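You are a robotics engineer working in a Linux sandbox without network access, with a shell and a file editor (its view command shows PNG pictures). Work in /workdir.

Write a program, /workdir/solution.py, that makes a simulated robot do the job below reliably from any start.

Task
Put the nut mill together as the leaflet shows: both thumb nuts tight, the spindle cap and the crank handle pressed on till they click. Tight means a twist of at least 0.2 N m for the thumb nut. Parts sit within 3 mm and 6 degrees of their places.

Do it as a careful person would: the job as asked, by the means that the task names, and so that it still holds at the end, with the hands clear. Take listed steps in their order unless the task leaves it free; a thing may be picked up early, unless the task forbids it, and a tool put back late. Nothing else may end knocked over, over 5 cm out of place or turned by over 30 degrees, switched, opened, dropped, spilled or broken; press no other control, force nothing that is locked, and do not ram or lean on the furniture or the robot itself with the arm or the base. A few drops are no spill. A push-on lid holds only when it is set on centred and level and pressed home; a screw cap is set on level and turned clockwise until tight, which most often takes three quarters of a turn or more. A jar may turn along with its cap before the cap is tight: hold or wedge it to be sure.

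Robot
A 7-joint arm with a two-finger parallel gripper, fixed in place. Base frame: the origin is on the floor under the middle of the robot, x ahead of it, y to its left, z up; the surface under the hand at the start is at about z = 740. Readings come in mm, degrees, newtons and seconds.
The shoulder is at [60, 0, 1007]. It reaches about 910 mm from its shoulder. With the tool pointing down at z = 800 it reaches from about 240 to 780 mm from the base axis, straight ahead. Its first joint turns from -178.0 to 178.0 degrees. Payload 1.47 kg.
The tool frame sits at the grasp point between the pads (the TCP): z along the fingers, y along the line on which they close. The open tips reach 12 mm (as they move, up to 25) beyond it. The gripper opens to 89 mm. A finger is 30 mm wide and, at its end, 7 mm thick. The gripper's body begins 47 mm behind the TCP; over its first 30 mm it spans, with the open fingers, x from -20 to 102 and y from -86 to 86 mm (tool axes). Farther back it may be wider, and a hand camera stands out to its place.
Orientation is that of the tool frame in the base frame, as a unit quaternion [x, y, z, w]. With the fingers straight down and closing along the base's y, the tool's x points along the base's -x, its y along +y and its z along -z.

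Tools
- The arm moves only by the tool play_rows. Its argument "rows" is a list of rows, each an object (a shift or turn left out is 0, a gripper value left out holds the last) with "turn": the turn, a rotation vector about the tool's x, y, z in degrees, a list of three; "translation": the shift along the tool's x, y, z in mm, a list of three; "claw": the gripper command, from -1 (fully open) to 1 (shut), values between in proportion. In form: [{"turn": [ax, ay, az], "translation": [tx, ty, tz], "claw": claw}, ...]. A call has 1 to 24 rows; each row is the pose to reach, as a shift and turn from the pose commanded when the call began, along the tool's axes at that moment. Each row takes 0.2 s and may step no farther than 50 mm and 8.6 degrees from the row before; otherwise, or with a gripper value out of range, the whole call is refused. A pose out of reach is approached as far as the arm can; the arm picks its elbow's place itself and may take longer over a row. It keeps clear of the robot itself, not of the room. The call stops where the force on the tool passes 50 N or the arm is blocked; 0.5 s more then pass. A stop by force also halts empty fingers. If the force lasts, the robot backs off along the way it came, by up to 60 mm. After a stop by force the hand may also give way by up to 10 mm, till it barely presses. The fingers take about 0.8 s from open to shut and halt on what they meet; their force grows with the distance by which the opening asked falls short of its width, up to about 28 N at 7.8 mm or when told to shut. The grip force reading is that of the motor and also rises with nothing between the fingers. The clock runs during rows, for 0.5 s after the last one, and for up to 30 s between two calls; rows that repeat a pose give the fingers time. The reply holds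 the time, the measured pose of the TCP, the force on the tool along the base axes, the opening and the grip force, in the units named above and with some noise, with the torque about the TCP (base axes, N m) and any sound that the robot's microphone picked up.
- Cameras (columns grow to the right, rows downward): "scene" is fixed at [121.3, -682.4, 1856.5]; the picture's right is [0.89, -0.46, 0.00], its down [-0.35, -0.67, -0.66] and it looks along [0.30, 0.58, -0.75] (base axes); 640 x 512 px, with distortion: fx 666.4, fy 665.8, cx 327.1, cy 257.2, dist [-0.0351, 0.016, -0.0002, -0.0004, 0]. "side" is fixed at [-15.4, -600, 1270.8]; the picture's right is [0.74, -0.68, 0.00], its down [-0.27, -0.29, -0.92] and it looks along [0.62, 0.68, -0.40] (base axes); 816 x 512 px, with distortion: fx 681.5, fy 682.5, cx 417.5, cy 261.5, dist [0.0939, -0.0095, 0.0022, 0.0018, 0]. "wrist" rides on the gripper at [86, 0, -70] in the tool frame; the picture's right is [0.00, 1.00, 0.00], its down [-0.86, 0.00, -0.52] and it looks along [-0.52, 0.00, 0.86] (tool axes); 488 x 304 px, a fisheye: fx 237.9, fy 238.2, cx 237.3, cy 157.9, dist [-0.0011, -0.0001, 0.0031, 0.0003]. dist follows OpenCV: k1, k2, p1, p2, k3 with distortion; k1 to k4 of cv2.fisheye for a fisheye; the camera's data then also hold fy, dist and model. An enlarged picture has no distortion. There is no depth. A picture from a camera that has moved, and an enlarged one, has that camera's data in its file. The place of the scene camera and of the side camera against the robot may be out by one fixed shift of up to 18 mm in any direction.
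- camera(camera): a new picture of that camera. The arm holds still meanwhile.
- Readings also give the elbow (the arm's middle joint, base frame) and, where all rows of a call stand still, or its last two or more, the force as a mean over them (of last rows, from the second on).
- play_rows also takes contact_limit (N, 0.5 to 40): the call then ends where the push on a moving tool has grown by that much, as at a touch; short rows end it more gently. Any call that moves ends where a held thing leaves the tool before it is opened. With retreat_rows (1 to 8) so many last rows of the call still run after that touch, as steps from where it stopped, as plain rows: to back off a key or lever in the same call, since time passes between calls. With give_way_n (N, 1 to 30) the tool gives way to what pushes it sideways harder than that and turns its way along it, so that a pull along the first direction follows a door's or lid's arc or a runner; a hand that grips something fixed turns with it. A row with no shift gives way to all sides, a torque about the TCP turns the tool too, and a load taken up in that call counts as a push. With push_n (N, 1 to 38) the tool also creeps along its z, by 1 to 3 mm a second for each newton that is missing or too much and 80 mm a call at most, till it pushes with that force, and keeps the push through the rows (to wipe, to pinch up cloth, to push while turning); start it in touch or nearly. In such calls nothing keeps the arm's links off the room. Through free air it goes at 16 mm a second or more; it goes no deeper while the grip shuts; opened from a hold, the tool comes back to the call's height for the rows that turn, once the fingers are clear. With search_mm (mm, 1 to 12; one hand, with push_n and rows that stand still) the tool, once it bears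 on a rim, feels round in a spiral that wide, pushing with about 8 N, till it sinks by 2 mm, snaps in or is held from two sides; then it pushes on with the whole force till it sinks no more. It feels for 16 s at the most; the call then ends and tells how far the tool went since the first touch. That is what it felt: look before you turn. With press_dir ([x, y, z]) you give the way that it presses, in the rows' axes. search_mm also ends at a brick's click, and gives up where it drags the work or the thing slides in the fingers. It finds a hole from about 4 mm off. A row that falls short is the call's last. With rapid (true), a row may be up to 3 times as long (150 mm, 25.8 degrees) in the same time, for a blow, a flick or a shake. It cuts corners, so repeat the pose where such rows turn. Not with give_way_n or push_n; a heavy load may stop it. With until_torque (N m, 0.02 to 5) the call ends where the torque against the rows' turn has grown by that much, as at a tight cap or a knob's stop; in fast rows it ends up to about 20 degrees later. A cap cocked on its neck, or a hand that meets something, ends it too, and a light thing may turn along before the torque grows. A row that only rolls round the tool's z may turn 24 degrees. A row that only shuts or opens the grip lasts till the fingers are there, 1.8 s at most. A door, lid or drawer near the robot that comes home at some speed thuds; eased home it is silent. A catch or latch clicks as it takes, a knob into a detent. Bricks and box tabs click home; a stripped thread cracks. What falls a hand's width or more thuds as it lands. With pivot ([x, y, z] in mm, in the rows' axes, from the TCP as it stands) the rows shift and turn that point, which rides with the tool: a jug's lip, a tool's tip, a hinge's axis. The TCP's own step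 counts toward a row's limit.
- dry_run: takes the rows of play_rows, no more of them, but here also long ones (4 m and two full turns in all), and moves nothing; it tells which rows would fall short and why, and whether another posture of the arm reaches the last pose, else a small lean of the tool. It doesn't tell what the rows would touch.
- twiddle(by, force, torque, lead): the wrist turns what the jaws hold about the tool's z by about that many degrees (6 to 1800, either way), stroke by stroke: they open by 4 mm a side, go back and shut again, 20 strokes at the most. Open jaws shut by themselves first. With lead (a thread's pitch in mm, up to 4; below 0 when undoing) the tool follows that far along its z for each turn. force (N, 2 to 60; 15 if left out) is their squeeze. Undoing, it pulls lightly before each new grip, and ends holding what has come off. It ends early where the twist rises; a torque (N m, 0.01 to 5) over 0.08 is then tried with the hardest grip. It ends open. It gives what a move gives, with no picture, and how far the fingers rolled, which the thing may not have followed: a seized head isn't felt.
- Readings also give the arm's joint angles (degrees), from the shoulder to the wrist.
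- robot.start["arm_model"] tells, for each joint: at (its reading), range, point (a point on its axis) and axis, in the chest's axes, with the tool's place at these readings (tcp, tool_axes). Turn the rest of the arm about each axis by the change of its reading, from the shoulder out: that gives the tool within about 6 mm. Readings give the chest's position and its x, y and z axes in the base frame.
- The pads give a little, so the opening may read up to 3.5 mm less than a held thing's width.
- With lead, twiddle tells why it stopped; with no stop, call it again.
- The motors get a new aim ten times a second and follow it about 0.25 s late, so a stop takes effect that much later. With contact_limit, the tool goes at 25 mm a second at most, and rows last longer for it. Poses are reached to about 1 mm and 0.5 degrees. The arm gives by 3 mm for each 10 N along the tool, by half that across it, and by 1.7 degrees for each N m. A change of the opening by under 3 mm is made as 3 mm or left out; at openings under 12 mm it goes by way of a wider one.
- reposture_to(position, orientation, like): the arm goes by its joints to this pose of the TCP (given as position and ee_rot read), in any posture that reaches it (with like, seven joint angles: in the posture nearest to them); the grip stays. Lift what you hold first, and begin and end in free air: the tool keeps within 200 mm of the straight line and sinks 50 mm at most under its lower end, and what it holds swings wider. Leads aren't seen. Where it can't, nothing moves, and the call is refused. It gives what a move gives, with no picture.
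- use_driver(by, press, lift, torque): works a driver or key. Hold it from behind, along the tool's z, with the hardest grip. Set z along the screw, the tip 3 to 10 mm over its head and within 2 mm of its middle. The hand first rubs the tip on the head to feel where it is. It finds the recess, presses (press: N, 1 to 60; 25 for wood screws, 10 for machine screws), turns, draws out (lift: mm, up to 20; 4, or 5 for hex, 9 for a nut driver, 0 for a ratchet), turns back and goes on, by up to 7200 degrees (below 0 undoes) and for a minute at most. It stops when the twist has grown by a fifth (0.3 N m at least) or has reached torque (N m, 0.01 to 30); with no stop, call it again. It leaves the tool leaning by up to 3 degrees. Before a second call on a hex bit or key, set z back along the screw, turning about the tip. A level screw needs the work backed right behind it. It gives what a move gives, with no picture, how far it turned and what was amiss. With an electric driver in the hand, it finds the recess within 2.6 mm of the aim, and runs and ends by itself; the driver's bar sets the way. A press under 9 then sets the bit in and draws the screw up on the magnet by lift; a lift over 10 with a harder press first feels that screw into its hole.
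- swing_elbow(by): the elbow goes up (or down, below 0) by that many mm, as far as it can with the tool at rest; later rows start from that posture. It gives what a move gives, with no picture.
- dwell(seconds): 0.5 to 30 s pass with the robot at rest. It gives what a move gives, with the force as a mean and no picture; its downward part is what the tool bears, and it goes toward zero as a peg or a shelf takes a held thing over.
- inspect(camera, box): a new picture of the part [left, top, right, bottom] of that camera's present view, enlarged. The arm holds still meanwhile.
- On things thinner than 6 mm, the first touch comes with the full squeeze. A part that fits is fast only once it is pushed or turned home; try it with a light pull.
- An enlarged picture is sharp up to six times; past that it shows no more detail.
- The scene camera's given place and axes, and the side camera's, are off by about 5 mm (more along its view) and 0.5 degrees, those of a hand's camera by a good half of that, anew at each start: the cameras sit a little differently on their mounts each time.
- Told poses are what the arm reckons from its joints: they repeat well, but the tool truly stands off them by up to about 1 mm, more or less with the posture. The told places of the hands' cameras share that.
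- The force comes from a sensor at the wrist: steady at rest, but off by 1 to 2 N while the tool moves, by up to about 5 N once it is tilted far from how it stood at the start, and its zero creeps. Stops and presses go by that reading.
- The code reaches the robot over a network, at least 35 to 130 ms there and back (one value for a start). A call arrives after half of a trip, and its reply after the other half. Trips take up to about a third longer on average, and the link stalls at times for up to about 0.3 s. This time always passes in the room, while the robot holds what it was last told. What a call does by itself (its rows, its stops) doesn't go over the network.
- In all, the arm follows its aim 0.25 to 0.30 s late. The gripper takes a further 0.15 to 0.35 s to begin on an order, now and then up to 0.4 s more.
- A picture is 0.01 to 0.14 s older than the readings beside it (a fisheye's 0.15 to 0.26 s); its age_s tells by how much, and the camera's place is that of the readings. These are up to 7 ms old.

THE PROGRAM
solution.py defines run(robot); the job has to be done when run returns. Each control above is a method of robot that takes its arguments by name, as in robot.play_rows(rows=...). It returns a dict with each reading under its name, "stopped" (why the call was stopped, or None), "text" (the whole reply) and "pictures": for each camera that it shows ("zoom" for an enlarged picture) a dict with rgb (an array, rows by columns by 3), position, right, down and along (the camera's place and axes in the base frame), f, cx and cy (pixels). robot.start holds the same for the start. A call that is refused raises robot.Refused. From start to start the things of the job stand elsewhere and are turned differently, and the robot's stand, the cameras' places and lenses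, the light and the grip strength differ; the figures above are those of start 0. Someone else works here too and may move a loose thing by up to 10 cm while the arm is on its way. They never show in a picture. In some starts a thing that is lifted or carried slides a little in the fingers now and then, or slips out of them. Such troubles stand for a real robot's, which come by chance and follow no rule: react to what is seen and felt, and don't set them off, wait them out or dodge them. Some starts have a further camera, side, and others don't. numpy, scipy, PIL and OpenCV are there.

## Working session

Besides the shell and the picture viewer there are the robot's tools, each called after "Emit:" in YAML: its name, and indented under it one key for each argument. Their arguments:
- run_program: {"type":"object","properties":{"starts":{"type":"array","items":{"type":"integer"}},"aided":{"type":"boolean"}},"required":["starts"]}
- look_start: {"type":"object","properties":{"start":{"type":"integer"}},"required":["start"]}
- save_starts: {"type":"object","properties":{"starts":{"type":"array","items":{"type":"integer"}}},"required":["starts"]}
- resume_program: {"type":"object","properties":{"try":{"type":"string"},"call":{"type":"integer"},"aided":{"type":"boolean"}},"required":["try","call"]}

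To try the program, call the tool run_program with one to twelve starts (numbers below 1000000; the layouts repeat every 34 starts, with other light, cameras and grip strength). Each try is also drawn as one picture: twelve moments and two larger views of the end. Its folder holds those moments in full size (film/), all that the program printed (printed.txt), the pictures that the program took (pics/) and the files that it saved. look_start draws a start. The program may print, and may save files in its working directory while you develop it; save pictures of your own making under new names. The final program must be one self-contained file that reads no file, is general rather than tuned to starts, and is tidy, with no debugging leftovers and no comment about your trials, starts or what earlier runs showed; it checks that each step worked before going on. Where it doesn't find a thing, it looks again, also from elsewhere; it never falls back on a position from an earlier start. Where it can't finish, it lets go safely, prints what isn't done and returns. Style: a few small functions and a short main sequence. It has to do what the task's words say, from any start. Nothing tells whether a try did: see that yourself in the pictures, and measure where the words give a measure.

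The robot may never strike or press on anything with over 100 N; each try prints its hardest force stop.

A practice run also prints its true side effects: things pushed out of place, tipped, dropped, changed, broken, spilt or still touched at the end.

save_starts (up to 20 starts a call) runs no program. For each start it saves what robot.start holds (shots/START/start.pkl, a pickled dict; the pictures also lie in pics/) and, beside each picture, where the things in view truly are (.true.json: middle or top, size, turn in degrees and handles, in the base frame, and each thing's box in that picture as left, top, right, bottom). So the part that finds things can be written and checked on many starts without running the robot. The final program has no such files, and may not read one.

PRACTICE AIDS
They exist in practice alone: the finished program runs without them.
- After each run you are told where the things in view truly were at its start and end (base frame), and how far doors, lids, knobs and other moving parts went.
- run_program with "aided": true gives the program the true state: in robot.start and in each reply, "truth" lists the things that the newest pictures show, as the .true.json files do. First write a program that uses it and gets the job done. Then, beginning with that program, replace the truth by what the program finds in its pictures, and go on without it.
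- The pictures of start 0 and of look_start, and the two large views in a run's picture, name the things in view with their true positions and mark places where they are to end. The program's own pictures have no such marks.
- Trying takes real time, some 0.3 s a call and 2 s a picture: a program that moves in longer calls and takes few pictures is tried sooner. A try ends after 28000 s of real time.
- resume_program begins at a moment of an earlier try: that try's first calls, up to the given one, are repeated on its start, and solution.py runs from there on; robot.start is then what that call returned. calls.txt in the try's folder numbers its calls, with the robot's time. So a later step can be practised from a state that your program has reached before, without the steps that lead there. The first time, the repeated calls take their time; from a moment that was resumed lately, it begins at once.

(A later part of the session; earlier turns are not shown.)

```bash
cd /workdir; d=$(ls -d runs/* | tail -1); cat $d/printed.txt | cut -c1-220
```

```text
cup plan 3.95 [ 36.22 521.11 799.99  71.78   0.  ] [ 15.1  490.76 809.99  73.9    0.  ]
   over cup sc 0.71 q 0.62 d(tool) [ 0.22 -1.78  0.  ] turn [ 0.   -0.   -0.14]
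   at cup sc 0.72 q 0.84 d(tool) [-0.05  0.12 -0.  ] turn [ 0.  -0.   0.3]
   grip None 4.9 26.8 [-0.07 -0.37  0.78] in tool [-0.2  43.82 60.33]
   lifted None 4.9 [ 0.03 -0.01 -0.56] []
   high base sc 0.71 q 0.91 d(tool) [0.49 0.54 0.  ] turn [ 0.   -0.    0.17]
   held cup sc 0.62 q 0.67 d(tool) [ 0.81  1.24 -0.02] turn [0.01 0.03 0.3 ]
   low base sc 0.66 q 0.88 d(tool) [0.23 0.13 0.  ] turn [-0.   -0.   -0.04]
   err [-0.24  0.08  0.  ] [-0.24 -0.22]
    to 58 None z 59.9 xy [0.36 0.08] f [-1.58 -0.08  4.46] tq [-0.06, -0.29, -0.01] 5.6 []
    to 14 None z 15.3 xy [-0.34  0.38] f [-2.3   0.11  4.13] tq [0.04, -0.3, 0.03] 10.8 []
    to 7 None z 8.2 xy [-0.14 -0.22] f [-2.18  0.28  3.73] tq [0.05, -0.26, 0.02] 11.2 []
   after cup sc 0.47 q 0.56 d(tool) [ 3.43 -2.08  0.  ] turn [ 0.   -0.   -0.43]
    in base [-3.58 -1.65  8.51] [([517.0, 129.0, 825.0], [740.0, 910.0], 0, -91.0), ([512.0, 130.0, 794.0], [739.0, 849.0], 40, -91.0)]
deck plan 4.76 [ 23.84 739.95 769.64  36.16   0.  ] [ 13.85 534.01 833.64  45.29  -0.  ]
   over deck sc 0.69 q 0.84 d(tool) [ 0.33  0.34 -0.  ] turn [ 0.   -0.   -0.38]
   at deck sc 0.66 q 0.80 d(tool) [-0.04 -0.1  -0.  ] turn [ 0.   -0.   -0.09]
   grip None 53.2 26.9 [-0.16 -0.64  0.7 ] in tool [-0.16 -0.23 29.7 ]
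   lifted None 53.2 [ 0.25 -0.27 -3.89] []
   high base sc 0.69 q 0.94 d(tool) [-0.61 -0.32 -0.  ] turn [ 0.   -0.    0.05]
   held deck sc 0.69 q 0.86 d(tool) [0.07 2.28 0.03] turn [ 0.34 -0.02  0.92]
   low base sc 0.72 q 0.95 d(tool) [ 0.11 -0.01  0.  ] turn [ 0. -0. -0.]
   err [-0.29 -0.03 -0.  ] [-0.19 -0.23]
    to 164 None z 164.0 xy [ 0.11 -0.33] f [-0.23 -0.18  0.27] tq [0.07, -0.01, 0.01] 53.2 []
    to 120 None z 119.7 xy [ 0.81 -0.13] f [-0.11 -0.08  0.08] tq [0.02, 0.04, 0.0] 53.2 []
    to 68 stopped in row 5: the force on the tool changed by as much as was asked; the commanded pose now lies on the row's line, as far along as the tool got z 109.3 xy [ 0.01 -0.53] f [-0.63  0.15  1.85] tq [-0.03, 0.0
   after deck sc 0.49 q 0.54 d(tool) [ 1.34 -1.88 -0.  ] turn [ 0.   -0.   -0.09]
    in base [ -1.72  -0.76 109.27] [([517.0, 129.0, 825.0], [740.0, 910.0], 0, -91.0), ([514.0, 128.0, 853.0], [828.0, 878.0], 16, -91.0)]
burr ring plan 21.65 [ 11.58 398.92 780.06 -45.58   0.  ] [ 13.83 533.41 850.06 -74.65   0.  ]
   over burr ring sc 0.61 q 0.86 d(tool) [0.1  0.02 0.  ] turn [ 0.  0. -0.]
   at burr ring sc 0.72 q 0.90 d(tool) [ 0.   -0.02 -0.  ] turn [ 0.  0. -0.]
   grip None 43.8 28.0 [-0.02 -0.14  0.27] in tool [-0.15  0.17 40.1 ]
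   lifted None 43.8 [ 0.1  -0.38 -1.44] []
   high base sc 0.68 q 0.90 d(tool) [0.09 0.23 0.  ] turn [-0.  0. -0.]
   held burr ring sc 0.19 q 0.39 d(tool) [2.94 0.12 0.13] turn [-0.2  -0.21  0.  ]
   low base sc 0.63 q 0.87 d(tool) [-0.   -0.19  0.  ] turn [ 0.   -0.   -0.13]
   err [6.63 0.95 0.  ] [4.53 1.65]
    to 80 stopped in row 6: the force on the tool changed by as much as was asked; the commanded pose now lies on the row's line, as far along as the tool got z 102.5 xy [3.83 3.25] f [ -1.96   3.03 -17.73] tq [0.07, 0.0
   after burr ring sc 0.45 q 0.00 d(tool) [2.11 3.68 0.02] turn [-0.  0.  0.]
    in base [  0.11   3.05 102.54] [([516.0, 129.0, 825.0], [740.0, 910.0], 0, -91.0), ([508.0, 127.0, 869.0], [843.0, 895.0], 41, -157.0)]
spindle plan 1.7 [ 14.94 744.99 875.32   2.06   0.  ] [ 13.82 533.4  932.32   0.23  -0.  ]
   over spindle sc 0.54 q 0.66 d(tool) [ 0.14 -0.04  0.  ] turn [-0. -0.  0.]
   at spindle sc 0.53 q 0.70 d(tool) [ 0.02 -0.26 -0.  ] turn [-0. -0.  0.]
   grip None 9.4 27.7 [-0.03 -0.41  0.17] in tool [ -1.08  -1.43 128.5 ]
   lifted None 9.4 [-0.02 -0.16 -1.6 ] []
   high base sc 0.59 q 0.89 d(tool) [0.08 0.36 0.  ] turn [ 0.   -0.    0.05]
   held spindle sc 0.24 q 0.43 d(tool) [-1.51 -2.43 -0.  ] turn [-0.09  0.05 -0.  ]
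   low base sc 0.58 q 0.87 d(tool) [ 0.15 -0.3   0.  ] turn [ 0.   -0.    0.04]
   err [4.   0.61 0.  ] [ 1.2  -0.19]
    to 85 stopped in row 16: the force on the tool changed by as much as was asked; the commanded pose now lies on the row's line, as far along as the tool got z 101.8 xy [ 0.9  -0.89] f [ -1.16  -1.27 -13.56] tq [0.07, 
   after spindle sc 0.08 q 0.23 d(tool) [2.31 3.35 0.02] turn [-0.  0.  0.]
    in base [  2.67   7.42 101.94] [([516.0, 129.0, 825.0], [740.0, 910.0], 0, -91.0), ([681.0, 99.0, 753.0], [731.0, 775.0], 91, -101.0)]
```

```bash
cd /workdir; ls; ls src dev runs; wc -l src/*.py dev/*.py; cat src/a_geom.py
```

```text
dev
pics
runs
shots
solution.py
src
start0
dev:
build.sh
dv.py
lib0.py
m_exp1.py
m_survey.py
meas0.py
meas1.py
meas2.py
meas3.py
meas4.py
meas5.py
mont.py

runs:
001_start0
003_start0
004_start0
005_start0
006_start0
006_start8
007_start0

src:
a_geom.py
b_shapes.py
c_fit.py
d_hand.py
f_plan.py
  157 src/a_geom.py
   92 src/b_shapes.py
  160 src/c_fit.py
   91 src/d_hand.py
   85 src/f_plan.py
   61 dev/dv.py
   47 dev/lib0.py
   84 dev/m_exp1.py
   16 dev/m_survey.py
   23 dev/meas0.py
   31 dev/meas1.py
   27 dev/meas2.py
   12 dev/meas3.py
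   30 dev/meas4.py
   27 dev/meas5.py
   11 dev/mont.py
  954 total
"""Puts the nut mill together, guided by edge models of its parts in the wrist camera."""
import functools
import itertools

import cv2
import numpy as np
from scipy.spatial import ConvexHull
from scipy.spatial.transform import Rotation

TABLE = 740.0
UP = np.array([0.0, 0.0, 1.0])


# ---------------------------------------------------------------- poses (4 x 4; mm, degrees)

def frame(position=(0, 0, 0), turn=(0, 0, 0)):
    pose = np.eye(4)
    pose[:3, :3] = Rotation.from_rotvec(turn, degrees=True).as_matrix()
    pose[:3, 3] = position
    return pose


def flat(x=0.0, y=0.0, z=0.0, yaw=0.0):
    return frame((x, y, z), (0, 0, yaw))


def inv(pose):
    return np.linalg.inv(pose)


def apply(pose, points):
    return np.asarray(points, float) @ pose[:3, :3].T + pose[:3, 3]


def turn_of(pose):
    return Rotation.from_matrix(pose[:3, :3]).as_rotvec(degrees=True)


def yaw_of(pose):
    return np.degrees(np.arctan2(pose[1, 0], pose[0, 0]))


def tilt_of(pose):
    return np.degrees(np.arccos(np.clip(pose[2, 2], -1, 1)))


def bearing(point):
    return np.degrees(np.arctan2(point[1], point[0]))


def wrap(angle, period=360):
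    return (angle + period / 2) % period - period / 2


def norm(vectors):
    return np.linalg.norm(vectors, axis=-1)


def hand_pose(position, heading, lean=0.0):
    """Fingers down, camera side towards heading and raised by lean."""
    return flat(*position, heading) @ frame(turn=(0, -lean, 0)) @ frame(turn=(180, 0, 0))


# ---------------------------------------------------------------- shapes

class Shape:
    """Convex pieces that hide and obstruct, with the edges and outlines that a camera sees of them."""

    def __init__(self):
        self.hulls, self.cones = [], []
        self.edges = np.zeros((0, 6))
        self.skin = np.zeros((0, 3))
        self.tags = []

    def line(self, a, b):
        a, b = np.array(a, float), np.array(b, float)
        n = max(2, int(norm(b - a) / 2.5))
        points = a + np.outer((np.arange(n) + 0.5) / n, b - a)
        self.edges = np.r_[self.edges, np.c_[points, np.tile((b - a) / norm(b - a), (n, 1))]]
        self.tags += [('line', tuple(a.tolist()), tuple(b.tolist()))] * n
        return self

    def circle(self, radius, z, x=0.0, y=0.0):
        angle = np.linspace(0, 2 * np.pi, int(np.clip(4 * radius, 20, 80)), endpoint=False)
        c, s, o = np.cos(angle), np.sin(angle), 0 * angle
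        self.edges = np.r_[self.edges, np.c_[x + radius * c, y + radius * s, z + o, -s, c, o]]
        self.tags += [('circle', radius, z, x, y)] * len(c)
        return self

    def solid(self, corners):
        self.hulls.append(np.unique(ConvexHull(corners).equations.round(5), axis=0))
        return self

    def box(self, xs, ys, zs, drawn=True):
        corners = np.array(list(itertools.product(xs, ys, zs)), float)
        for a, b in itertools.combinations(corners, 2):
            if np.count_nonzero(a != b) == 1:
                self.skin = np.r_[self.skin, np.linspace(a, b, int(norm(b - a) / 5) + 2)]
                if drawn:
                    self.line(a, b)
        return self.solid(corners)

    def lathe(self, profile, x=0.0, y=0.0):
        """A convex body of revolution from (radius, z) pairs."""
        angle = np.linspace(0, 2 * np.pi, 16, endpoint=False)

        def ring(r, z):
            return np.c_[x + r * np.cos(angle), y + r * np.sin(angle), z + 0 * angle]

        for low, high in zip(profile, profile[1:]):
            if high[1] - low[1] > 3:
                self.cones.append((x, y, *low, *high))
            for r, z in np.linspace(low, high, int((high[1] - low[1]) / 6) + 2):
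                self.skin = np.r_[self.skin, ring(r, z)[::1 if r > 7 else 4]]
        return self.solid(np.concatenate([ring(*p) for p in profile]))

    def turned(self, profile, x=0.0, y=0.0):
        for radius, z in profile:
            self.circle(radius, z, x, y)
        return self.lathe(profile, x, y)

    def tube(self, radius, height, bore, chamfer=0.8):
        self.circle(bore, height - chamfer).circle(bore + chamfer, height)
        return self.turned([(radius, 0.5), (radius, height - chamfer), (radius - chamfer, height)])

    def outline(self, eye):
        """Edge points with tangents, including the flanks of round pieces as seen from eye."""
        rows = [self.edges]
        self.cone_tags = []
        for x, y, r0, z0, r1, z1 in self.cones:
            slope = (r1 - r0) / (z1 - z0)
            cosine = (r0 + slope * (eye[2] - z0)) / np.hypot(eye[0] - x, eye[1] - y)
            for side in (-1, 1) if abs(cosine) < 0.9 else ():
                angle = np.arctan2(eye[1] - y, eye[0] - x) + side * np.arccos(cosine)
                along = np.array([slope * np.cos(angle), slope * np.sin(angle), 1])
                foot = np.array([x + r0 * np.cos(angle), y + r0 * np.sin(angle), z0])
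                n = int(np.clip((z1 - z0) / 1.5, 3, 30))
                points = foot + np.outer((np.arange(n) + 0.5) / n * (z1 - z0), along)
                rows.append(np.c_[points, np.tile(along / norm(along), (n, 1))])
                self.cone_tags += [('cone', x, y, r0, z0, r1, z1)] * n
        return np.concatenate(rows)

    def hides(self, points, eye, margin):
        """Which points lie behind the shape, grown by margin, as seen from eye."""
        hidden = np.zeros(len(points), bool)
        for planes in self.hulls:
            start = points @ planes[:, :3].T + planes[:, 3] - margin
            rate = (eye - points) @ planes[:, :3].T + 1e-9
            cross = -start / rate
            enter = np.where(rate < 0, cross, 0).max(1).clip(0)
            hidden |= enter < np.where(rate > 0, cross, 1).min(1).clip(None, 1)
        return hidden

    def distance(self, points):
        return np.min([(points @ h[:, :3].T + h[:, 3]).max(1) for h in self.hulls], 0)
```

```bash
cd /workdir; cat src/b_shapes.py src/c_fit.py
```

```text
def tip_reach(opening):
    """How far the finger tips stand beyond the TCP."""
    return np.sqrt(55 ** 2 - (opening / 2 - 9.5) ** 2) - 30.5


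@functools.lru_cache(None)
def gripper_shape(opening, camera=False):
    shape, tip, pad = Shape(), tip_reach(opening), opening / 2
    for side in (-1, 1):
        shape.box((-16, 16), (side * pad, side * (pad + 7.5)), (tip - 40, tip), False)
        shape.box((-9, 9), (side * (pad + 7), side * (pad + 14)), (tip - 40, tip - 8), False)
        shape.box((-16, 16), (side * (pad + 2), side * (pad + 18)), (tip - 55, tip - 39), False)
        shape.box((-16, 16), (side * min(12, pad + 2), side * (pad + 18)), (-50, tip - 52), False)
        shape.box((-8, 8), (side * (pad + 16), side * (53 + 0.75 * pad)), (-75, tip - 52), False)
    for half, zs in ((26, (-62, -47)), (30, (-90, -62)), (38, (-230, -90))):
        shape.box((-half, half), (-52, 52), zs, False)
    if camera:
        shape.box((-59, -34), (-17, 17), (-121, -81), False).box((38, 76), (-6, 6), (-130, -92), False)
        shape.box((74, 112), (-15, 15), (-102, -62), False)
    return shape


def leaflet_shape():
    shape, slope = Shape(), np.array([0, 0.5, 0.866])
    for up in (4, 12.5, 100, 188):
        shape.line(up * slope - (201, 0, 0), up * slope + (201, 0, 0))
    for x in (-210.5, -201, -120.8, -40.3, 40.3, 120.8, 201, 210.5):
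        shape.line(12 * slope + (x, 0, 0), 188 * slope + (x, 0, 0))
    shape.skin = np.array([up * slope + (x, 0, 0) for x in (-211, 211) for up in range(0, 311, 10)])
    return shape.solid(np.r_[shape.skin, [(-211, 155, 0), (211, 155, 0)]])


STUD, STUD_TOP, WALL_TOP, FLOOR = 50.0, 170.0, 64.0, 10.0


def base_shape():
    shape = Shape().box((-66, 66), (-66, 66), (0, FLOOR)).box((-42, 42), (46.6, 57.3), (FLOOR, WALL_TOP))
    for side in (-1, 1):
        shape.box((side * 42, side * 58), (-52, 57.3), (FLOOR, WALL_TOP))
        shape.turned([(3.9, WALL_TOP), (3.9, STUD_TOP - 1.4), (2.9, STUD_TOP)], side * STUD)
    return shape


def cup_shape():
    shape = Shape().box((-40, 40), (-46, 46), (0, 48)).box((-9, 9), (-68, -46), (16, 32), False)
    corners = [(-36, -42, 48), (36, -42, 48), (36, 42, 48), (-36, 42, 48)]
    for a, b in zip(corners, corners[1:] + corners[:1]):
        shape.line(a, b)
    return shape


def deck_shape():
    shape = Shape().box((-58, 58), (-52, 52), (0, 6)).circle(4.8, 6, -STUD).circle(4.8, 6, STUD)
    return shape.circle(22.4, 20.2).circle(23.3, 21).turned([(27, 6), (27, 20.2), (26.2, 21)])


def bridge_shape():
    return Shape().box((-64, 64), (-14, 14), (0, 8)).circle(5.6, 8).circle(4.8, 8, -STUD).circle(4.8, 8, STUD)


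PIN = 68.0


def crank_shape():
    shape = Shape().tube(10.5, 15, 5.4).box((10, 76), (-6.5, 6.5), (0, 7))
    return shape.turned([(3.6, 7), (3.6, 32), (2.6, 33)], PIN)


def spindle_shape():
    shape = Shape().lathe([(4, 0), (4, 6)]).turned([(14.5, 6), (14.5, 10), (8, 34)])
    return shape.turned([(5, 34), (5, 130.5), (3.5, 132)])


SHAPES = {
    "base": base_shape(), "cup": cup_shape(), "deck": deck_shape(), "bridge": bridge_shape(),
    "leaflet": leaflet_shape(), "crank": crank_shape(), "spindle": spindle_shape(),
    "stand": Shape().turned([(22, 0), (22, 13)]),
    "stud tip": Shape().turned([(3.9, -18), (3.9, -1.4), (2.9, 0)]),
    "spindle tip": Shape().turned([(5, -25), (5, -1.5), (3.5, 0)]),
    "pin tip": Shape().turned([(3.6, -24), (3.6, -1), (2.6, 0)]),
    "burr ring": Shape().tube(22, 28, 16, 1.2),
    "auger": Shape().circle(5.5, 32).turned([(9.5, 0), (9.5, 32)]),
    "hopper": Shape().circle(34.8, 52).turned([(26, 0), (26, 18)]).turned([(26, 18), (36, 38), (38, 52)]),
    "sleeve": Shape().tube(9.4, 74, 4.5),
    "nut": Shape().tube(13.4, 14, 4.3),
    "collar": Shape().tube(12, 12, 5.4),
    "red ring": Shape().tube(18, 11, 5.4),
    "cap": Shape().turned([(11, 0), (11, 13.5)]).lathe([(11, 13.5), (3, 18)]),
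    "handle": Shape().turned([(12.3, 0), (12.3, 26.5)]).turned([(11.5, 27), (13.5, 33), (11.5, 40)]).lathe([(11.5, 40), (4, 43)]),
}


# ---------------------------------------------------------------- measuring in pictures

class Thing:
    def __init__(self, kind, pose, shape=None):
        self.kind, self.pose, self.shape = kind, pose, shape or SHAPES[kind]

    @property
    def place(self):
        return self.pose[:3, 3]


def camera_pose(picture):
    pose = np.eye(4)
    axes = np.array([picture["right"], picture["down"], picture["along"]]).T
    pose[:3, :3] = Rotation.from_matrix(axes).as_matrix()
    pose[:3, 3] = picture["position"]
    return pose


def edge_field(image, blur):
    """Edge direction as a doubled angle, of length near 1 on any clear edge."""
    image = cv2.GaussianBlur(image, (0, 0), 0.7)
    gx, gy = (cv2.Sobel(image, -1, *order, scale=1 / 8) for order in ((1, 0), (0, 1)))
    xx, yy, xy = (gx * gx).sum(2), (gy * gy).sum(2), (gx * gy).sum(2)
    field = np.dstack([xx - yy, 2 * xy]) / (xx + yy + 0.035 ** 2)[..., None]
    return cv2.GaussianBlur(field, (0, 0), blur)


def sample(image, pixels):
    grid = pixels.reshape(len(pixels), -1, 2).astype(np.float32)
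    values = cv2.remap(image, grid, None, cv2.INTER_LINEAR, borderMode=cv2.BORDER_REPLICATE)
    return values.reshape(*pixels.shape[:-1], -1)


class View:
    """An enlarged wrist picture. mount is the camera's pose on the tool, shared by all views."""

    def __init__(self, picture, tool, mount, opening):
        self.tool, self.mount, self.fingers = tool, mount, gripper_shape(round(opening))
        self.focal, self.centre = picture["f"], np.array([picture["cx"], picture["cy"]])
        self.image = np.log(picture["rgb"].astype(np.float32) + 20)
        self.smooth = cv2.GaussianBlur(self.image, (0, 0), 0.8)

    @property
    def camera(self):
        return self.tool @ self.mount

    def pixels(self, points):
        local = apply(inv(self.camera), points)
        return local[..., :2] / local[..., 2:].clip(1) * self.focal + self.centre

    def scale(self, point):
        """Pixels per mm at that point."""
        return self.focal / max(apply(inv(self.camera), point)[2], 1)

    def sees(self, points, others=()):
        pixels = self.pixels(points)
        seen = ((pixels > 3) & (pixels < np.array(self.image.shape[1::-1]) - 4)).all(1)
        for shape, pose in [(self.fingers, self.tool)] + [(t.shape, t.pose) for t in others]:
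            back = inv(pose)
            seen[seen] = ~shape.hides(apply(back, points[seen]), apply(back, self.camera[:3, 3]), 1.0)
        return seen

    def edges(self, thing, others=()):
        """The thing's visible edge points and tangents, in its own frame."""
        eye = apply(inv(thing.pose), self.camera[:3, 3])
        rows = thing.shape.outline(eye)
        tags = np.array(thing.shape.tags + thing.shape.cone_tags + [None], object)[:-1]
        keep = ~thing.shape.hides(rows[:, :3], eye, -0.25) & self.sees(apply(thing.pose, rows[:, :3]), [t for t in others if t is not thing])
        self.tags = tags[keep]
        return rows[keep]

    def normals(self, pose, rows):
        pixels = self.pixels(apply(pose, rows[:, :3]))
        along = self.pixels(apply(pose, rows[:, :3] + 0.1 * rows[:, 3:])) - pixels
        return pixels, along[:, ::-1] * (1, -1) / (norm(along)[:, None] + 1e-9)

    def gaps(self, pixels, normals, reach):
        """Signed distance along each normal to the best picture edge within reach, and its weight."""
        steps = np.arange(-np.ceil(reach) - 1.5, np.ceil(reach) + 2, 0.5)
        line = pixels[:, None] + steps[:, None] * normals[:, None]
        along = (normals[:, ::-1] * (1, -1))[:, None]
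        profile = sum(sample(self.smooth, line + k * along) for k in (-1.5, 0, 1.5)) / 3
        slope = norm(profile[:, 2:] - profile[:, :-2])
        left, mid, right = slope[:, :-2], slope[:, 1:-1], slope[:, 2:]
        offsets = steps[2:-2] + 0.25 * (left - right) / np.minimum(left + right - 2 * mid, -1e-9)
        worth = (mid >= left) * (mid > right) * mid ** 2 / (mid ** 2 + 0.03 ** 2)
        pick = np.arange(len(pixels)), (worth * mid ** 0.3 * np.exp(-(steps[2:-2] / reach) ** 2)).argmax(1)
        return offsets[pick] * (worth[pick] > 0), worth[pick]


def twist_rows(points, directions):
    """How a shift and turn (degrees) of the points moves them along the directions."""
    return np.c_[directions, np.radians(np.cross(points, directions))]


ON_TABLE = (30, 30, 1e-3, 1e-4, 1e-4, 30)


def refine(things, views, others=(), slack=ON_TABLE, reaches=(2, 1.2, 0.8, 0.5, 0.4), calibrate=False):
    """Fits the things' poses, and if asked the camera mount, to the picture edges.

    slack is how far each shift and turn is expected to be off. Returns the share of edge points met."""
    spread = np.r_[(5, 5, 5, 1, 1, 1) if calibrate else [1e-5] * 6, np.tile(slack, len(things))]
    total = np.zeros(len(spread))
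    for reach in reaches:
        matrix, vector, met, seen = np.diag(spread ** -2.0), -total * spread ** -2.0, 0, 0
        for view, (k, thing) in itertools.product(views, enumerate(things)):
            rows = view.edges(thing, others)
            if len(rows) < 8:
                continue
            pixels, normals = view.normals(thing.pose, rows)
            width = max(reach * view.scale(thing.place), 1.5)
            gaps, worth = view.gaps(pixels, normals, width)
            into = inv(view.camera) @ thing.pose
            local = apply(into, rows[:, :3])
            pull = np.c_[normals, -(normals * local[:, :2]).sum(1) / local[:, 2]] * view.focal / local[:, 2:]
            slopes = np.zeros((len(rows), len(spread)))
            slopes[:, :6] = -twist_rows(local, pull)
            slopes[:, 6 * k + 6:6 * k + 12] = twist_rows(rows[:, :3], pull @ into[:3, :3])
            weight = worth / (1 + (2 * gaps / width) ** 2) / width ** 2
            matrix += slopes.T @ (slopes * weight[:, None])
            vector += slopes.T @ (gaps * weight)
            met, seen = met + (worth * (abs(gaps) < width)).sum(), seen + len(rows)
        step = np.linalg.solve(matrix, vector)
        total += step
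        views[0].mount[:] = views[0].mount @ frame(step[:3], step[3:6])
        for thing, change in zip(things, step[6:].reshape(-1, 6)):
            thing.pose = thing.pose @ frame(change[:3], change[3:])
    return met / max(seen, 30)


def snap(thing, views, shifts, others=(), blur=1.0):
    """Moves the thing by the best of the shifts (poses in its own frame); returns how well its edges agree."""
    score, count = np.zeros(len(shifts)), 0
    for view in views:
        rows = view.edges(thing, others)
        rows = rows[::len(rows) // 250 + 1]
        if len(rows) < 8:
            continue
        shrink = min(1.0, 1.2 / (blur * view.scale(thing.place)))
        small = cv2.resize(view.image, None, fx=shrink, fy=shrink, interpolation=cv2.INTER_AREA)
        nx, ny = view.normals(thing.pose, rows)[1].T
        poses = thing.pose @ shifts
        points = rows[:, :3] @ poses[:, :3, :3].transpose(0, 2, 1) + poses[:, None, :3, 3]
        found = sample(edge_field(small, 0.8), (view.pixels(points) + 0.5) * shrink - 0.5)
        score += found[..., 0] @ (nx * nx - ny * ny) + found[..., 1] @ (2 * nx * ny)
        count += len(rows)
    if count:
        thing.pose = thing.pose @ shifts[score.argmax()]
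    return score.max() / max(count, 30)


def shift_grid(reach, step, yaws=(0,)):
    line = np.arange(-reach, reach + step / 2, step)
    shifts = np.repeat([flat(yaw=yaw) for yaw in yaws], len(line) ** 2, 0)
    shifts[:, :2, 3] = np.tile(list(itertools.product(line, line)), (len(yaws), 1))
    return shifts
```

```bash
cd /workdir; cat src/d_hand.py src/f_plan.py; cat dev/m_exp1.py dev/dv.py dev/mont.py dev/build.sh
```

```text
# ---------------------------------------------------------------- the arm

class Hand:
    """Moves the tool to poses in the base frame and takes pictures with the wrist camera."""

    def __init__(self, robot):
        self.robot, self.sounds = robot, ""
        self.read(robot.start)
        self.aim = self.pose
        self.lens = robot.start["pictures"]["wrist"]
        self.told_mount = inv(self.pose) @ camera_pose(self.lens)
        self.mount = self.told_mount.copy()

    def read(self, reply):
        self.reply = reply
        self.pose = frame(reply["position"], Rotation.from_quat(reply["ee_rot"]).as_rotvec(degrees=True))
        self.opening, self.joints = reply["gripper_width"], reply["joint angles"]
        self.force = np.array(reply.get("mean force", reply["contact_force"]))
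        return reply["stopped"]

    def follow(self, poses, opening=None, **options):
        """Plays the poses as rows; returns why the arm stopped, if it did."""
        for first in range(0, len(poses), 24):
            steps = inv(self.aim) @ np.array(poses[first:first + 24])
            rows = [{"translation": s[:3, 3].tolist(), "turn": turn_of(s).tolist()} for s in steps]
            if opening is not None:
                rows[0]["claw"] = float(np.clip(1 - opening / 44.5, -1, 1))
            stopped = self.read(self.robot.play_rows(rows=rows, **options))
            self.aim = self.pose if stopped else self.aim @ steps[-1]
            if stopped:
                return stopped
        return None

    def line(self, goal, step=30, opening=None, **options):
        shift, turn = goal[:3, 3] - self.aim[:3, 3], turn_of(inv(self.aim) @ goal)
        n = int(max(norm(shift) / step, norm(turn) / 8)) + 1
        poses = [frame(shift * k / n) @ self.aim @ frame(turn=turn * k / n) for k in range(1, n + 1)]
        return self.follow(poses, opening, **options)

    def swing(self, goal, opening=None):
        """Goes round the arm's column, and keeps the wrist off the end of its travel."""
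        start, end = polar(self.aim), polar(goal)
        start[3] += 360 * round((-self.joints[6] - start[3]) / 360)
        change = abs(end - start)
        n = int(max(np.hypot(norm(change[1:3]), np.radians(change[0]) * max(start[1], end[1])) / 40,
                    norm([abs((end - start)[[0, 3]].sum()), change[4]]) / 8)) + 1
        poses = [hand_pose(apply(flat(yaw=azimuth), (radius, 0, z)), azimuth + roll, lean)
                 for azimuth, radius, z, roll, lean in np.linspace(start, end, n + 1)[1:]]
        return self.follow(poses + [goal], opening)

    def set_opening(self, opening):
        return self.follow([self.aim], opening)

    def untwist(self, goal):
        """Takes the goal pose in the arm's plain posture, elbow up."""
        azimuth, _, _, roll, _ = polar(goal)
        self.read(self.robot.reposture_to(position=goal[:3, 3].tolist(), like=[azimuth, -5, 0, 105, 0, 70, -roll],
                                          orientation=Rotation.from_matrix(goal[:3, :3]).as_quat().tolist()))
        self.aim = goal

    def picture(self, box):
        picture = self.robot.inspect(camera="wrist", box=[int(v) for v in box])["pictures"]["zoom"]
        return View(picture, camera_pose(picture) @ inv(self.told_mount), self.mount, self.opening)

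    def look(self, points, margin=8):
        """An enlarged picture of the points and margin mm around them."""
        local = apply(inv(self.pose @ self.mount), points)
        off_axis = norm(local[:, :2]) + 1e-9
        pixels = local[:, :2] * (np.arctan2(off_axis, local[:, 2]) / off_axis * self.lens["f"])[:, None]
        pixels += self.lens["cx"], self.lens["cy"]
        pad = max(margin * self.lens["f"] / norm(local).min(), 12)
        size = np.array(self.lens["rgb"].shape[1::-1])
        return self.picture([*np.clip(pixels.min(0) - pad, 0, size - 40), *np.clip(pixels.max(0) + pad, 40, size)])


def polar(pose):
    """Azimuth, radius, height, roll against the arm's plane and lean of a tool pose."""
    azimuth, heading = bearing(pose[:3, 3]), bearing(pose[:3, 1]) + 90
    return np.array([azimuth, norm(pose[:2, 3]), pose[2, 3], wrap(heading - azimuth), np.degrees(np.arcsin(pose[2, 0]))])


def survey_views(hand):
    views = []
    for k, azimuth in enumerate((39, 13, -13, -39)):
        for radius, lean in ((380, 0), (480, 10), (600, 20), (720, 30))[::(-1) ** k]:
            hand.swing(hand_pose(apply(flat(yaw=azimuth), (radius, 0, TABLE + 280 - lean / 2)), azimuth, lean))
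            hand.follow([hand.aim])
            views += [hand.picture((60, 0, 245, 185)), hand.picture((230, 0, 415, 185))]
    return views


# ---------------------------------------------------------------- choosing grips

# kind: (width, height of the finger tips, where across the part, opening to approach with)
GRIPS = {
    "cup": (4, 36, -44, 26), "deck": (54, 8, 0, 74), "burr ring": (44, 17, 0, 64), "spindle": (10, 104, 0, 32),
    "auger": (20, 20, 0, 40), "sleeve": (19, 52, 0, 40), "hopper": (76, 42, 0, 89), "bridge": (28, 1.5, 0, 48),
    "nut": (27, 2.5, 0, 46), "collar": (24, 2, 0, 44), "red ring": (36, 1.5, 0, 56), "crank": (21, 2, 0, 42),
    "cap": (22, 3, 0, 42), "handle": (27, 12, 0, 46),
}
SYMMETRY = {"base": 360, "cup": 360, "crank": 360, "leaflet": 360, "deck": 180, "bridge": 180}
SHOULDER = np.array([60.0, 0.0, 1007.0])


def grip_pose(kind, heading, lean):
    """The tool's pose in the part's frame. A leaning finger holds the part near its lower corner."""
    width, low, across, _ = GRIPS[kind]
    inset = min(9, 25 * np.sin(np.radians(lean)))
    rise = (15 - inset) * np.sin(np.radians(lean))
    return hand_pose((0, across, low + rise), heading, lean) @ frame((inset, 0, -tip_reach(width)))


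def stretch(tool):
    """By how many mm the pose lies beyond the arm's easy reach."""
    flange = tool[:3, 3] - 247 * tool[:3, 2]
    outward = np.r_[flange[:2] - SHOULDER[:2], 0]
    outward -= tool[:3, 2] * (outward @ tool[:3, 2])
    return norm(flange - 76 * outward / norm(outward) - SHOULDER) - 640


def raised(tool, rise):
    """The pose lifted, and drawn in where the arm does not reach so high."""
    lifted = frame((0, 0, rise)) @ tool
    while stretch(lifted) > 0:
        lifted = frame(apply(flat(yaw=bearing(tool[:3, 3])), (-2, 0, 0))) @ lifted
    return lifted


def clearance(tool, opening, obstacles, rises=(0, 12, 25, 45, 70, 100, 140)):
    """The least room between the hand and the obstacles on its way down to the pose."""
    hand, room = gripper_shape(opening, True), 30.0
    near = [t for t in obstacles if t.kind == "leaflet" or norm(t.place[:2] - tool[:2, 3]) < 230]
    skin = np.concatenate([apply(t.pose, t.shape.skin) for t in near] + [np.zeros((1, 3))])
    for rise in rises:
        pose = raised(tool, rise)
        close = skin[(skin[:, 2] > pose[2, 3] - 55) & (norm(skin[:, :2] - pose[:2, 3]) < 150)]
        if len(close):
            room = min(room, hand.distance(apply(inv(pose), close)).min())
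        for thing in near:
            if thing.kind == "leaflet":
                room = min(room, thing.shape.distance(apply(inv(thing.pose) @ pose, hand.skin)).min() - 4)
    return room


def pose_cost(tool, opening, obstacles):
    roll = abs(polar(tool)[3])
    if stretch(tool) > 0 or roll > 168:
        return np.inf
    room = clearance(tool, opening, obstacles)
    return np.inf if room < 1 else roll / 180 + 20 / room + max(0, stretch(tool) + 15) / 10


def plan_grip(thing, goals, obstacles, leans=(0, 8, 15, 22, 30)):
    """The best grip that suits both where the thing is and one of its goal poses: (cost, grip, goal)."""
    width, _, _, opening = GRIPS[thing.kind]
    free = thing.kind not in SYMMETRY or thing.kind == "deck"
    best = (np.inf, None, None)
    for lean in leans:
        if best[0] < lean / 4 + 1:
            break
        grips = [grip_pose(thing.kind, heading, lean) for heading in range(0, 360, 15 if free else 180)]
        costs = [pose_cost(thing.pose @ grip, opening, obstacles) + lean / 4 for grip in grips]
        if thing.kind not in SYMMETRY and np.isfinite(min(costs)):
            grips, costs = [grips[np.argmin(costs)]], [min(costs)]
        for (grip, cost), goal in itertools.product(zip(grips, costs), goals):
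            if cost < best[0]:
                cost += pose_cost(goal @ grip, min(opening, width + 12), obstacles)
                best = min(best, (cost, grip, goal), key=lambda plan: plan[0])
    return best


def turns_of(kind, pose):
    """The poses in which the part sits the same."""
    return [pose @ flat(yaw=yaw) for yaw in range(0, 360, SYMMETRY.get(kind, 15))]


import pickle, json
from PIL import Image
np.set_printoptions(precision=2, suppress=True, linewidth=200)
NAMES={'nut mill base':'base','meal cup':'cup','mill deck':'deck','burr ring':'burr ring','burr spindle':'spindle','feed auger':'auger','copper hopper':'hopper','spacer sleeve':'sleeve','mill bridge':'bridge','blue thrust collar':'collar','red setting ring':'red ring','mill crank':'crank','thumb nut':'nut','spindle cap':'cap','handle':'handle'}
def from_truth(t):
    k=NAMES[t['name']]; off={'cup':(0,11,0),'crank':(-32.75,0,0)}.get(k,(0,0,0))
    return Thing(k,flat(t['centre'][0],t['centre'][1],t['foot_top_z'][0],t['yaw'])@frame(off))
N=[0]
def shot(view,things,others,name):
    im=np.clip(np.exp(view.image)-20,0,255).astype(np.uint8).copy()
    for t in things:
        rows=view.edges(t,others)
        for u,v in view.pixels(apply(t.pose,rows[:,:3])): im[int(round(v)),int(round(u))]=(255,0,255)
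    N[0]+=1; Image.fromarray(im).save('o%03d_%s.png'%(N[0],name.replace(' ','_')))
def measure(h,t,others,name,reach=4,slack=ON_TABLE,margin=8):
    v=h.look(apply(t.pose,t.shape.skin),margin); p=t.pose.copy()
    sc=snap(t,[v],shift_grid(reach,reach/8,(-2,-1,0,1,2) if t.kind in SYMMETRY else (0,)),others,blur=reach/6)
    q=refine([t],[v],others,slack,reaches=(1,.7,.5,.4)); shot(v,[t],others,name+'_'+t.kind)
    d=inv(h.pose)[:3,:3]@(t.place-p[:3,3])
    print('  ',name,t.kind,'sc %.2f q %.2f'%(sc,q),'d(tool)',d,'turn',turn_of(inv(p)@t.pose)); return v
def lower(h,z,step,limit):
    st=h.line(frame((0,0,z-h.aim[2,3]))@h.aim,step,contact_limit=limit); return st
def still(h):
    h.read(h.robot.dwell(seconds=0.5)); return h.force
def extra(h): return [l for l in h.reply['text'].split('\n') if l.split(':')[0] not in('t','position','ee_rot','contact_force','mean force','torque','gripper_width','gripper_force','joint angles','elbow','chest position','chest axes') and not l.startswith('joints allow')]
def pick(h,t,T,goals):
    O=[x for x in T if x is not t]
    cost,grip,goal=plan_grip(t,goals,O); print(t.kind,'plan',round(cost,2),polar(t.pose@grip),polar(goal@grip))
    w,low,_,op=GRIPS[t.kind]; top=t.shape.skin[:,2].max()
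    h.swing(raised(t.pose@grip,TABLE+290-(t.pose@grip)[2,3]),op)
    h.line(raised(t.pose@grip,top-low+30)); h.follow([h.aim])
    measure(h,t,O,'over')
    h.line(t.pose@grip@frame((0,0,0)) if 0 else frame((0,0,top-low+8))@t.pose@grip)
    st=h.line(t.pose@grip,4,contact_limit=6); h.follow([h.aim])
    measure(h,t,O,'at',2)
    held=inv(h.pose)@t.pose
    h.set_opening(0); f=still(h); print('   grip',st,h.opening,h.reply['gripper_force'],f,'in tool',held[:3,3])
    base=h.aim
    h.line(raised(base,30),8); st=h.follow([raised(base,r) for r in np.arange(60,TABLE+250-t.place[2],30)]); print('   lifted',st,h.opening,still(h),extra(h))
    t.pose=h.pose@held
    return held,goal
def in_hand(h,t,held,name):
    t.pose=h.pose@held
    measure(h,t,(),name,3,slack=(3,3,.3,1,1,3)); return inv(h.pose)@t.pose
def place(h,t,T,held,local,goal,entry,tip=None):
    b=T[0]; O=[x for x in T if x is not t]; local=inv(b.pose)@goal
    tool=goal@inv(held); h.swing(frame((0,0,h.aim[2,3]-tool[2,3]))@tool); h.follow([h.aim])
    t.pose=h.pose@held; measure(h,b,T,'high')
    tool=b.pose@local@inv(held); h.line(frame((0,0,entry-local[2,3]+14))@tool); h.follow([h.aim])
    held=in_hand(h,t,held,'held'); goal=b.pose@local
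    if tip:
        p=Thing(tip[0],flat(*goal[:2,3],TABLE+tip[1])); measure(h,p,[t],'tip',5); goal[:2,3]=p.place[:2]
    else: measure(h,b,T,'low',2); goal=b.pose@local
    tool=goal@inv(held); z0=tool[2,3]-local[2,3]
    h.line(frame((0,0,entry-local[2,3]+8))@tool,3); f0=still(h); e=(h.pose-h.aim)[:3,3]*(1,1,0)
    h.line(frame((0,0,entry-local[2,3]+3)-e)@tool,2); print('   err',e,(h.pose-tool)[:2,3])
    return held,tool,z0,f0
def report(h,tool,z0,f0,name,st): print('   ',name,st,'z %.1f'%(h.pose[2,3]-z0),'xy',(h.pose-tool)[:2,3],'f',still(h)-f0,'tq',h.reply['torque'],h.opening,extra(h))
def sink(h,tool,z0,f0,zs):
    for z,step in zs:
        st=lower(h,z0+z,step,6); report(h,tool,z0,f0,'to %g'%z,st)
        if st: return st
def leave(h,t,T,held):
    t.pose=h.pose@held; w,low,_,op=GRIPS[t.kind]
    h.set_opening(min(op,w+12)); h.follow([h.aim]); base=h.aim
    h.line(raised(base,40),8); h.follow([raised(base,r) for r in np.arange(60,TABLE+290-base[2,3],30)]+[raised(base,TABLE+290-base[2,3])]*2)
    measure(h,t,T,'after',3); print('    in base',(inv(T[0].pose)@t.pose)[:3,3],[ (x['centre'],x['foot_top_z'],x['tilt'],x['yaw']) for x in h.robot.camera(camera='scene')['truth'] if NAMES[x['name']] in(t.kind,'base')])
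def start(robot):
    h=Hand(robot)
    T=[from_truth(t) for t in robot.start['truth']]+[Thing('handle',flat(471,-20,740)),Thing('leaflet',flat(762,102,740,-88.4))]
    T.append(Thing('stand',flat(*[t for t in T if t.kind=='spindle'][0].place[:2],740)))
    h.untwist(hand_pose((420,0,1060),0))
    h.mount[:]=frame((84.8,-3.56,-70.81))@frame(turn=turn_of(h.told_mount))@frame(turn=(.09,-.14,.13))
    for t in T[:16]: t.pose=frame((1.8,-1.9,0))@t.pose
    return h,T
def run(robot):
    h,T=start(robot); b=T[0]; done=[]
    ST=196
    for kind,at,entry,tip,zs in (('cup',(0,0,10),64,None,[(58,1),(14,4),(7,.7)]),('deck',(0,0,64),170,None,[(164,1),(120,4),(68,4),(61,.7)]),
        ('burr ring',(0,0,70),85,None,[(80,1),(66,.7)]),('spindle',(0,0,64),98,None,[(85,1),(74,1),(58,.7)])):
        t=[x for x in T if x.kind==kind and x not in done][0]; done.append(t); local=frame(at)
        held,goal=pick(h,t,T,turns_of(kind,b.pose@local))
        held,tool,z0,f0=place(h,t,T,held,local,goal,entry,tip)
        sink(h,tool,z0,f0,zs); leave(h,t,T,held)
import sys,pickle,glob,json; sys.path.insert(0,'/workdir/dev')
from mont import *
import numpy as np
np.set_printoptions(precision=2, suppress=True, linewidth=200)
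for f in sorted(glob.glob('/workdir/src/[a-y]_*.py')): exec(compile(open(f).read(),f,'exec'))
NAMES={'nut mill base':'base','meal cup':'cup','mill deck':'deck','burr ring':'burr ring','burr spindle':'spindle','feed auger':'auger','copper hopper':'hopper','spacer sleeve':'sleeve','mill bridge':'bridge','blue thrust collar':'collar','red setting ring':'red ring','mill crank':'crank','thumb nut':'nut','spindle cap':'cap','handle':'handle'}
def from_truth(t):
    k=NAMES[t['name']]; off={'cup':(0,11,0),'crank':(-32.75,0,0)}.get(k,(0,0,0))
    return Thing(k,flat(t['centre'][0],t['centre'][1],t['foot_top_z'][0],t['yaw'])@frame(off))
def read_pose(r):
    T=np.eye(4); T[:3,:3]=Rotation.from_quat(r['ee_rot']).as_matrix(); T[:3,3]=r['position']; return T
def overlay(view,things,others=(),up=2):
    im=np.clip(np.exp(view.image)-20,0,255).astype(np.uint8); im=cv2.resize(im,None,fx=up,fy=up,interpolation=cv2.INTER_CUBIC)
    for t in things:
        rows=view.edges(t,others)
        if len(rows):
            for u,v in (view.pixels(apply(t.pose,rows[:,:3]))+0.5)*up-0.5: cv2.circle(im,(int(round(u)),int(round(v))),1,(255,0,255),-1)
    return im
def residuals(things,views,others=(),reach=0.6,show=True):
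    import collections
    D=collections.defaultdict(list)
    for v in views:
        for t in things:
            rows=v.edges(t,others); tags=v.tags
            if len(rows)<4: continue
            px,n=v.normals(t.pose,rows); g,w=v.gaps(px,n,max(reach*v.scale(t.place),1.5))
            def sl(d): return ((v.pixels(apply(t.pose,rows[:,:3]+0.1*d))-px)*n).sum(1)*10
            out=np.zeros((len(rows),3))
            for i,(r,tag) in enumerate(zip(rows,tags)):
                if tag[0]=='circle': out[i,:2]=r[:2]-tag[3:5]
                elif tag[0]=='cone': out[i,:2]=r[:2]-tag[1:3]
                elif abs(r[5])>.5: out[i,0]=np.sign(r[0])
                else:
                    out[i,:2]=np.abs([r[4],r[3]])*np.sign(r[:2])
            out/=norm(out)[:,None]+1e-9
            a,b=sl(out),sl(np.array([0,0,1.]))
            for i,tag in enumerate(tags): D[(t.kind,tag)].append((a[i],b[i],g[i],w[i],v.scale(t.place)))
    for k,l in D.items():
        a,b,g,w,s=np.array(l).T; A=np.c_[a,b]/s[:,None]; g=g/s; x=np.zeros(2)
        for it in range(8):
            W=w/(1+((g-A@x)/(0.5 if it<2 else 0.15))**2); x=np.linalg.solve(A.T@(A*W[:,None])+np.diag([.02,.05]),A.T@(g*W))
        if len(l)>=10: print(k,'n',len(l),'w %.2f'%w.mean(),'dr %.2f dz %.2f'%tuple(x),'mad %.2f'%np.median(abs(g-A@x)))
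def truth(n):
    seen={}
    for f in glob.glob(f'/workdir/shots/{n%34}/pics/*.true.json'):
        for t in json.load(open(f))['things']: seen[(t['name'],tuple(t['centre']))]=t
    return [from_truth(t) for t in seen.values()]
def load(d,ids=None):
    import re
    n=int(re.search(r'start(\d+)',d).group(1))
    s=pickle.load(open(f'/workdir/shots/{n}/start.pkl','rb'))
    told=inv(read_pose(s))@camera_pose(s['pictures']['wrist']); mount=told.copy(); V=[]
    for k,f in enumerate(sorted(glob.glob(d+'/pics/*zoom.png'))):
        if ids is not None and k not in ids: V.append(None); continue
        p=json.load(open(f[:-3]+'json')); p['rgb']=np.array(Image.open(f).convert('RGB'))
        V.append(View(p,camera_pose(p)@inv(told),mount,89))
    return n,told,mount,V
def calib(b,V,T=()):
    for v in V: pass
    snap(b,V,shift_grid(6,1,(-2,0,2)),T,blur=2)
    return refine([b],V,T,calibrate=True,reaches=(6,5,4,3,2,2,1.2,1.2,.8,.5,.5))
from PIL import Image, ImageDraw
import numpy as np
def mont(ims,path,cols=4,names=None,scale=1.):
    ims=[Image.fromarray(i) if isinstance(i,np.ndarray) else (Image.open(i).convert('RGB') if isinstance(i,str) else i) for i in ims]
    if scale!=1: ims=[i.resize((int(i.width*scale),int(i.height*scale)),Image.LANCZOS) for i in ims]
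    w=max(i.width for i in ims); h=max(i.height for i in ims)
    im=Image.new('RGB',(w*min(cols,len(ims)),h*((len(ims)+cols-1)//cols))); d=ImageDraw.Draw(im)
    for k,i in enumerate(ims):
        im.paste(i,(k%cols*w,k//cols*h))
        if names: d.text((k%cols*w+3,k//cols*h+3),str(names[k]),fill=(255,0,255))
    im.save(path)
#!/bin/bash
# build.sh main.py -> solution.py
cd /workdir; cat src/[a-y]_*.py "$@" > solution.py
```

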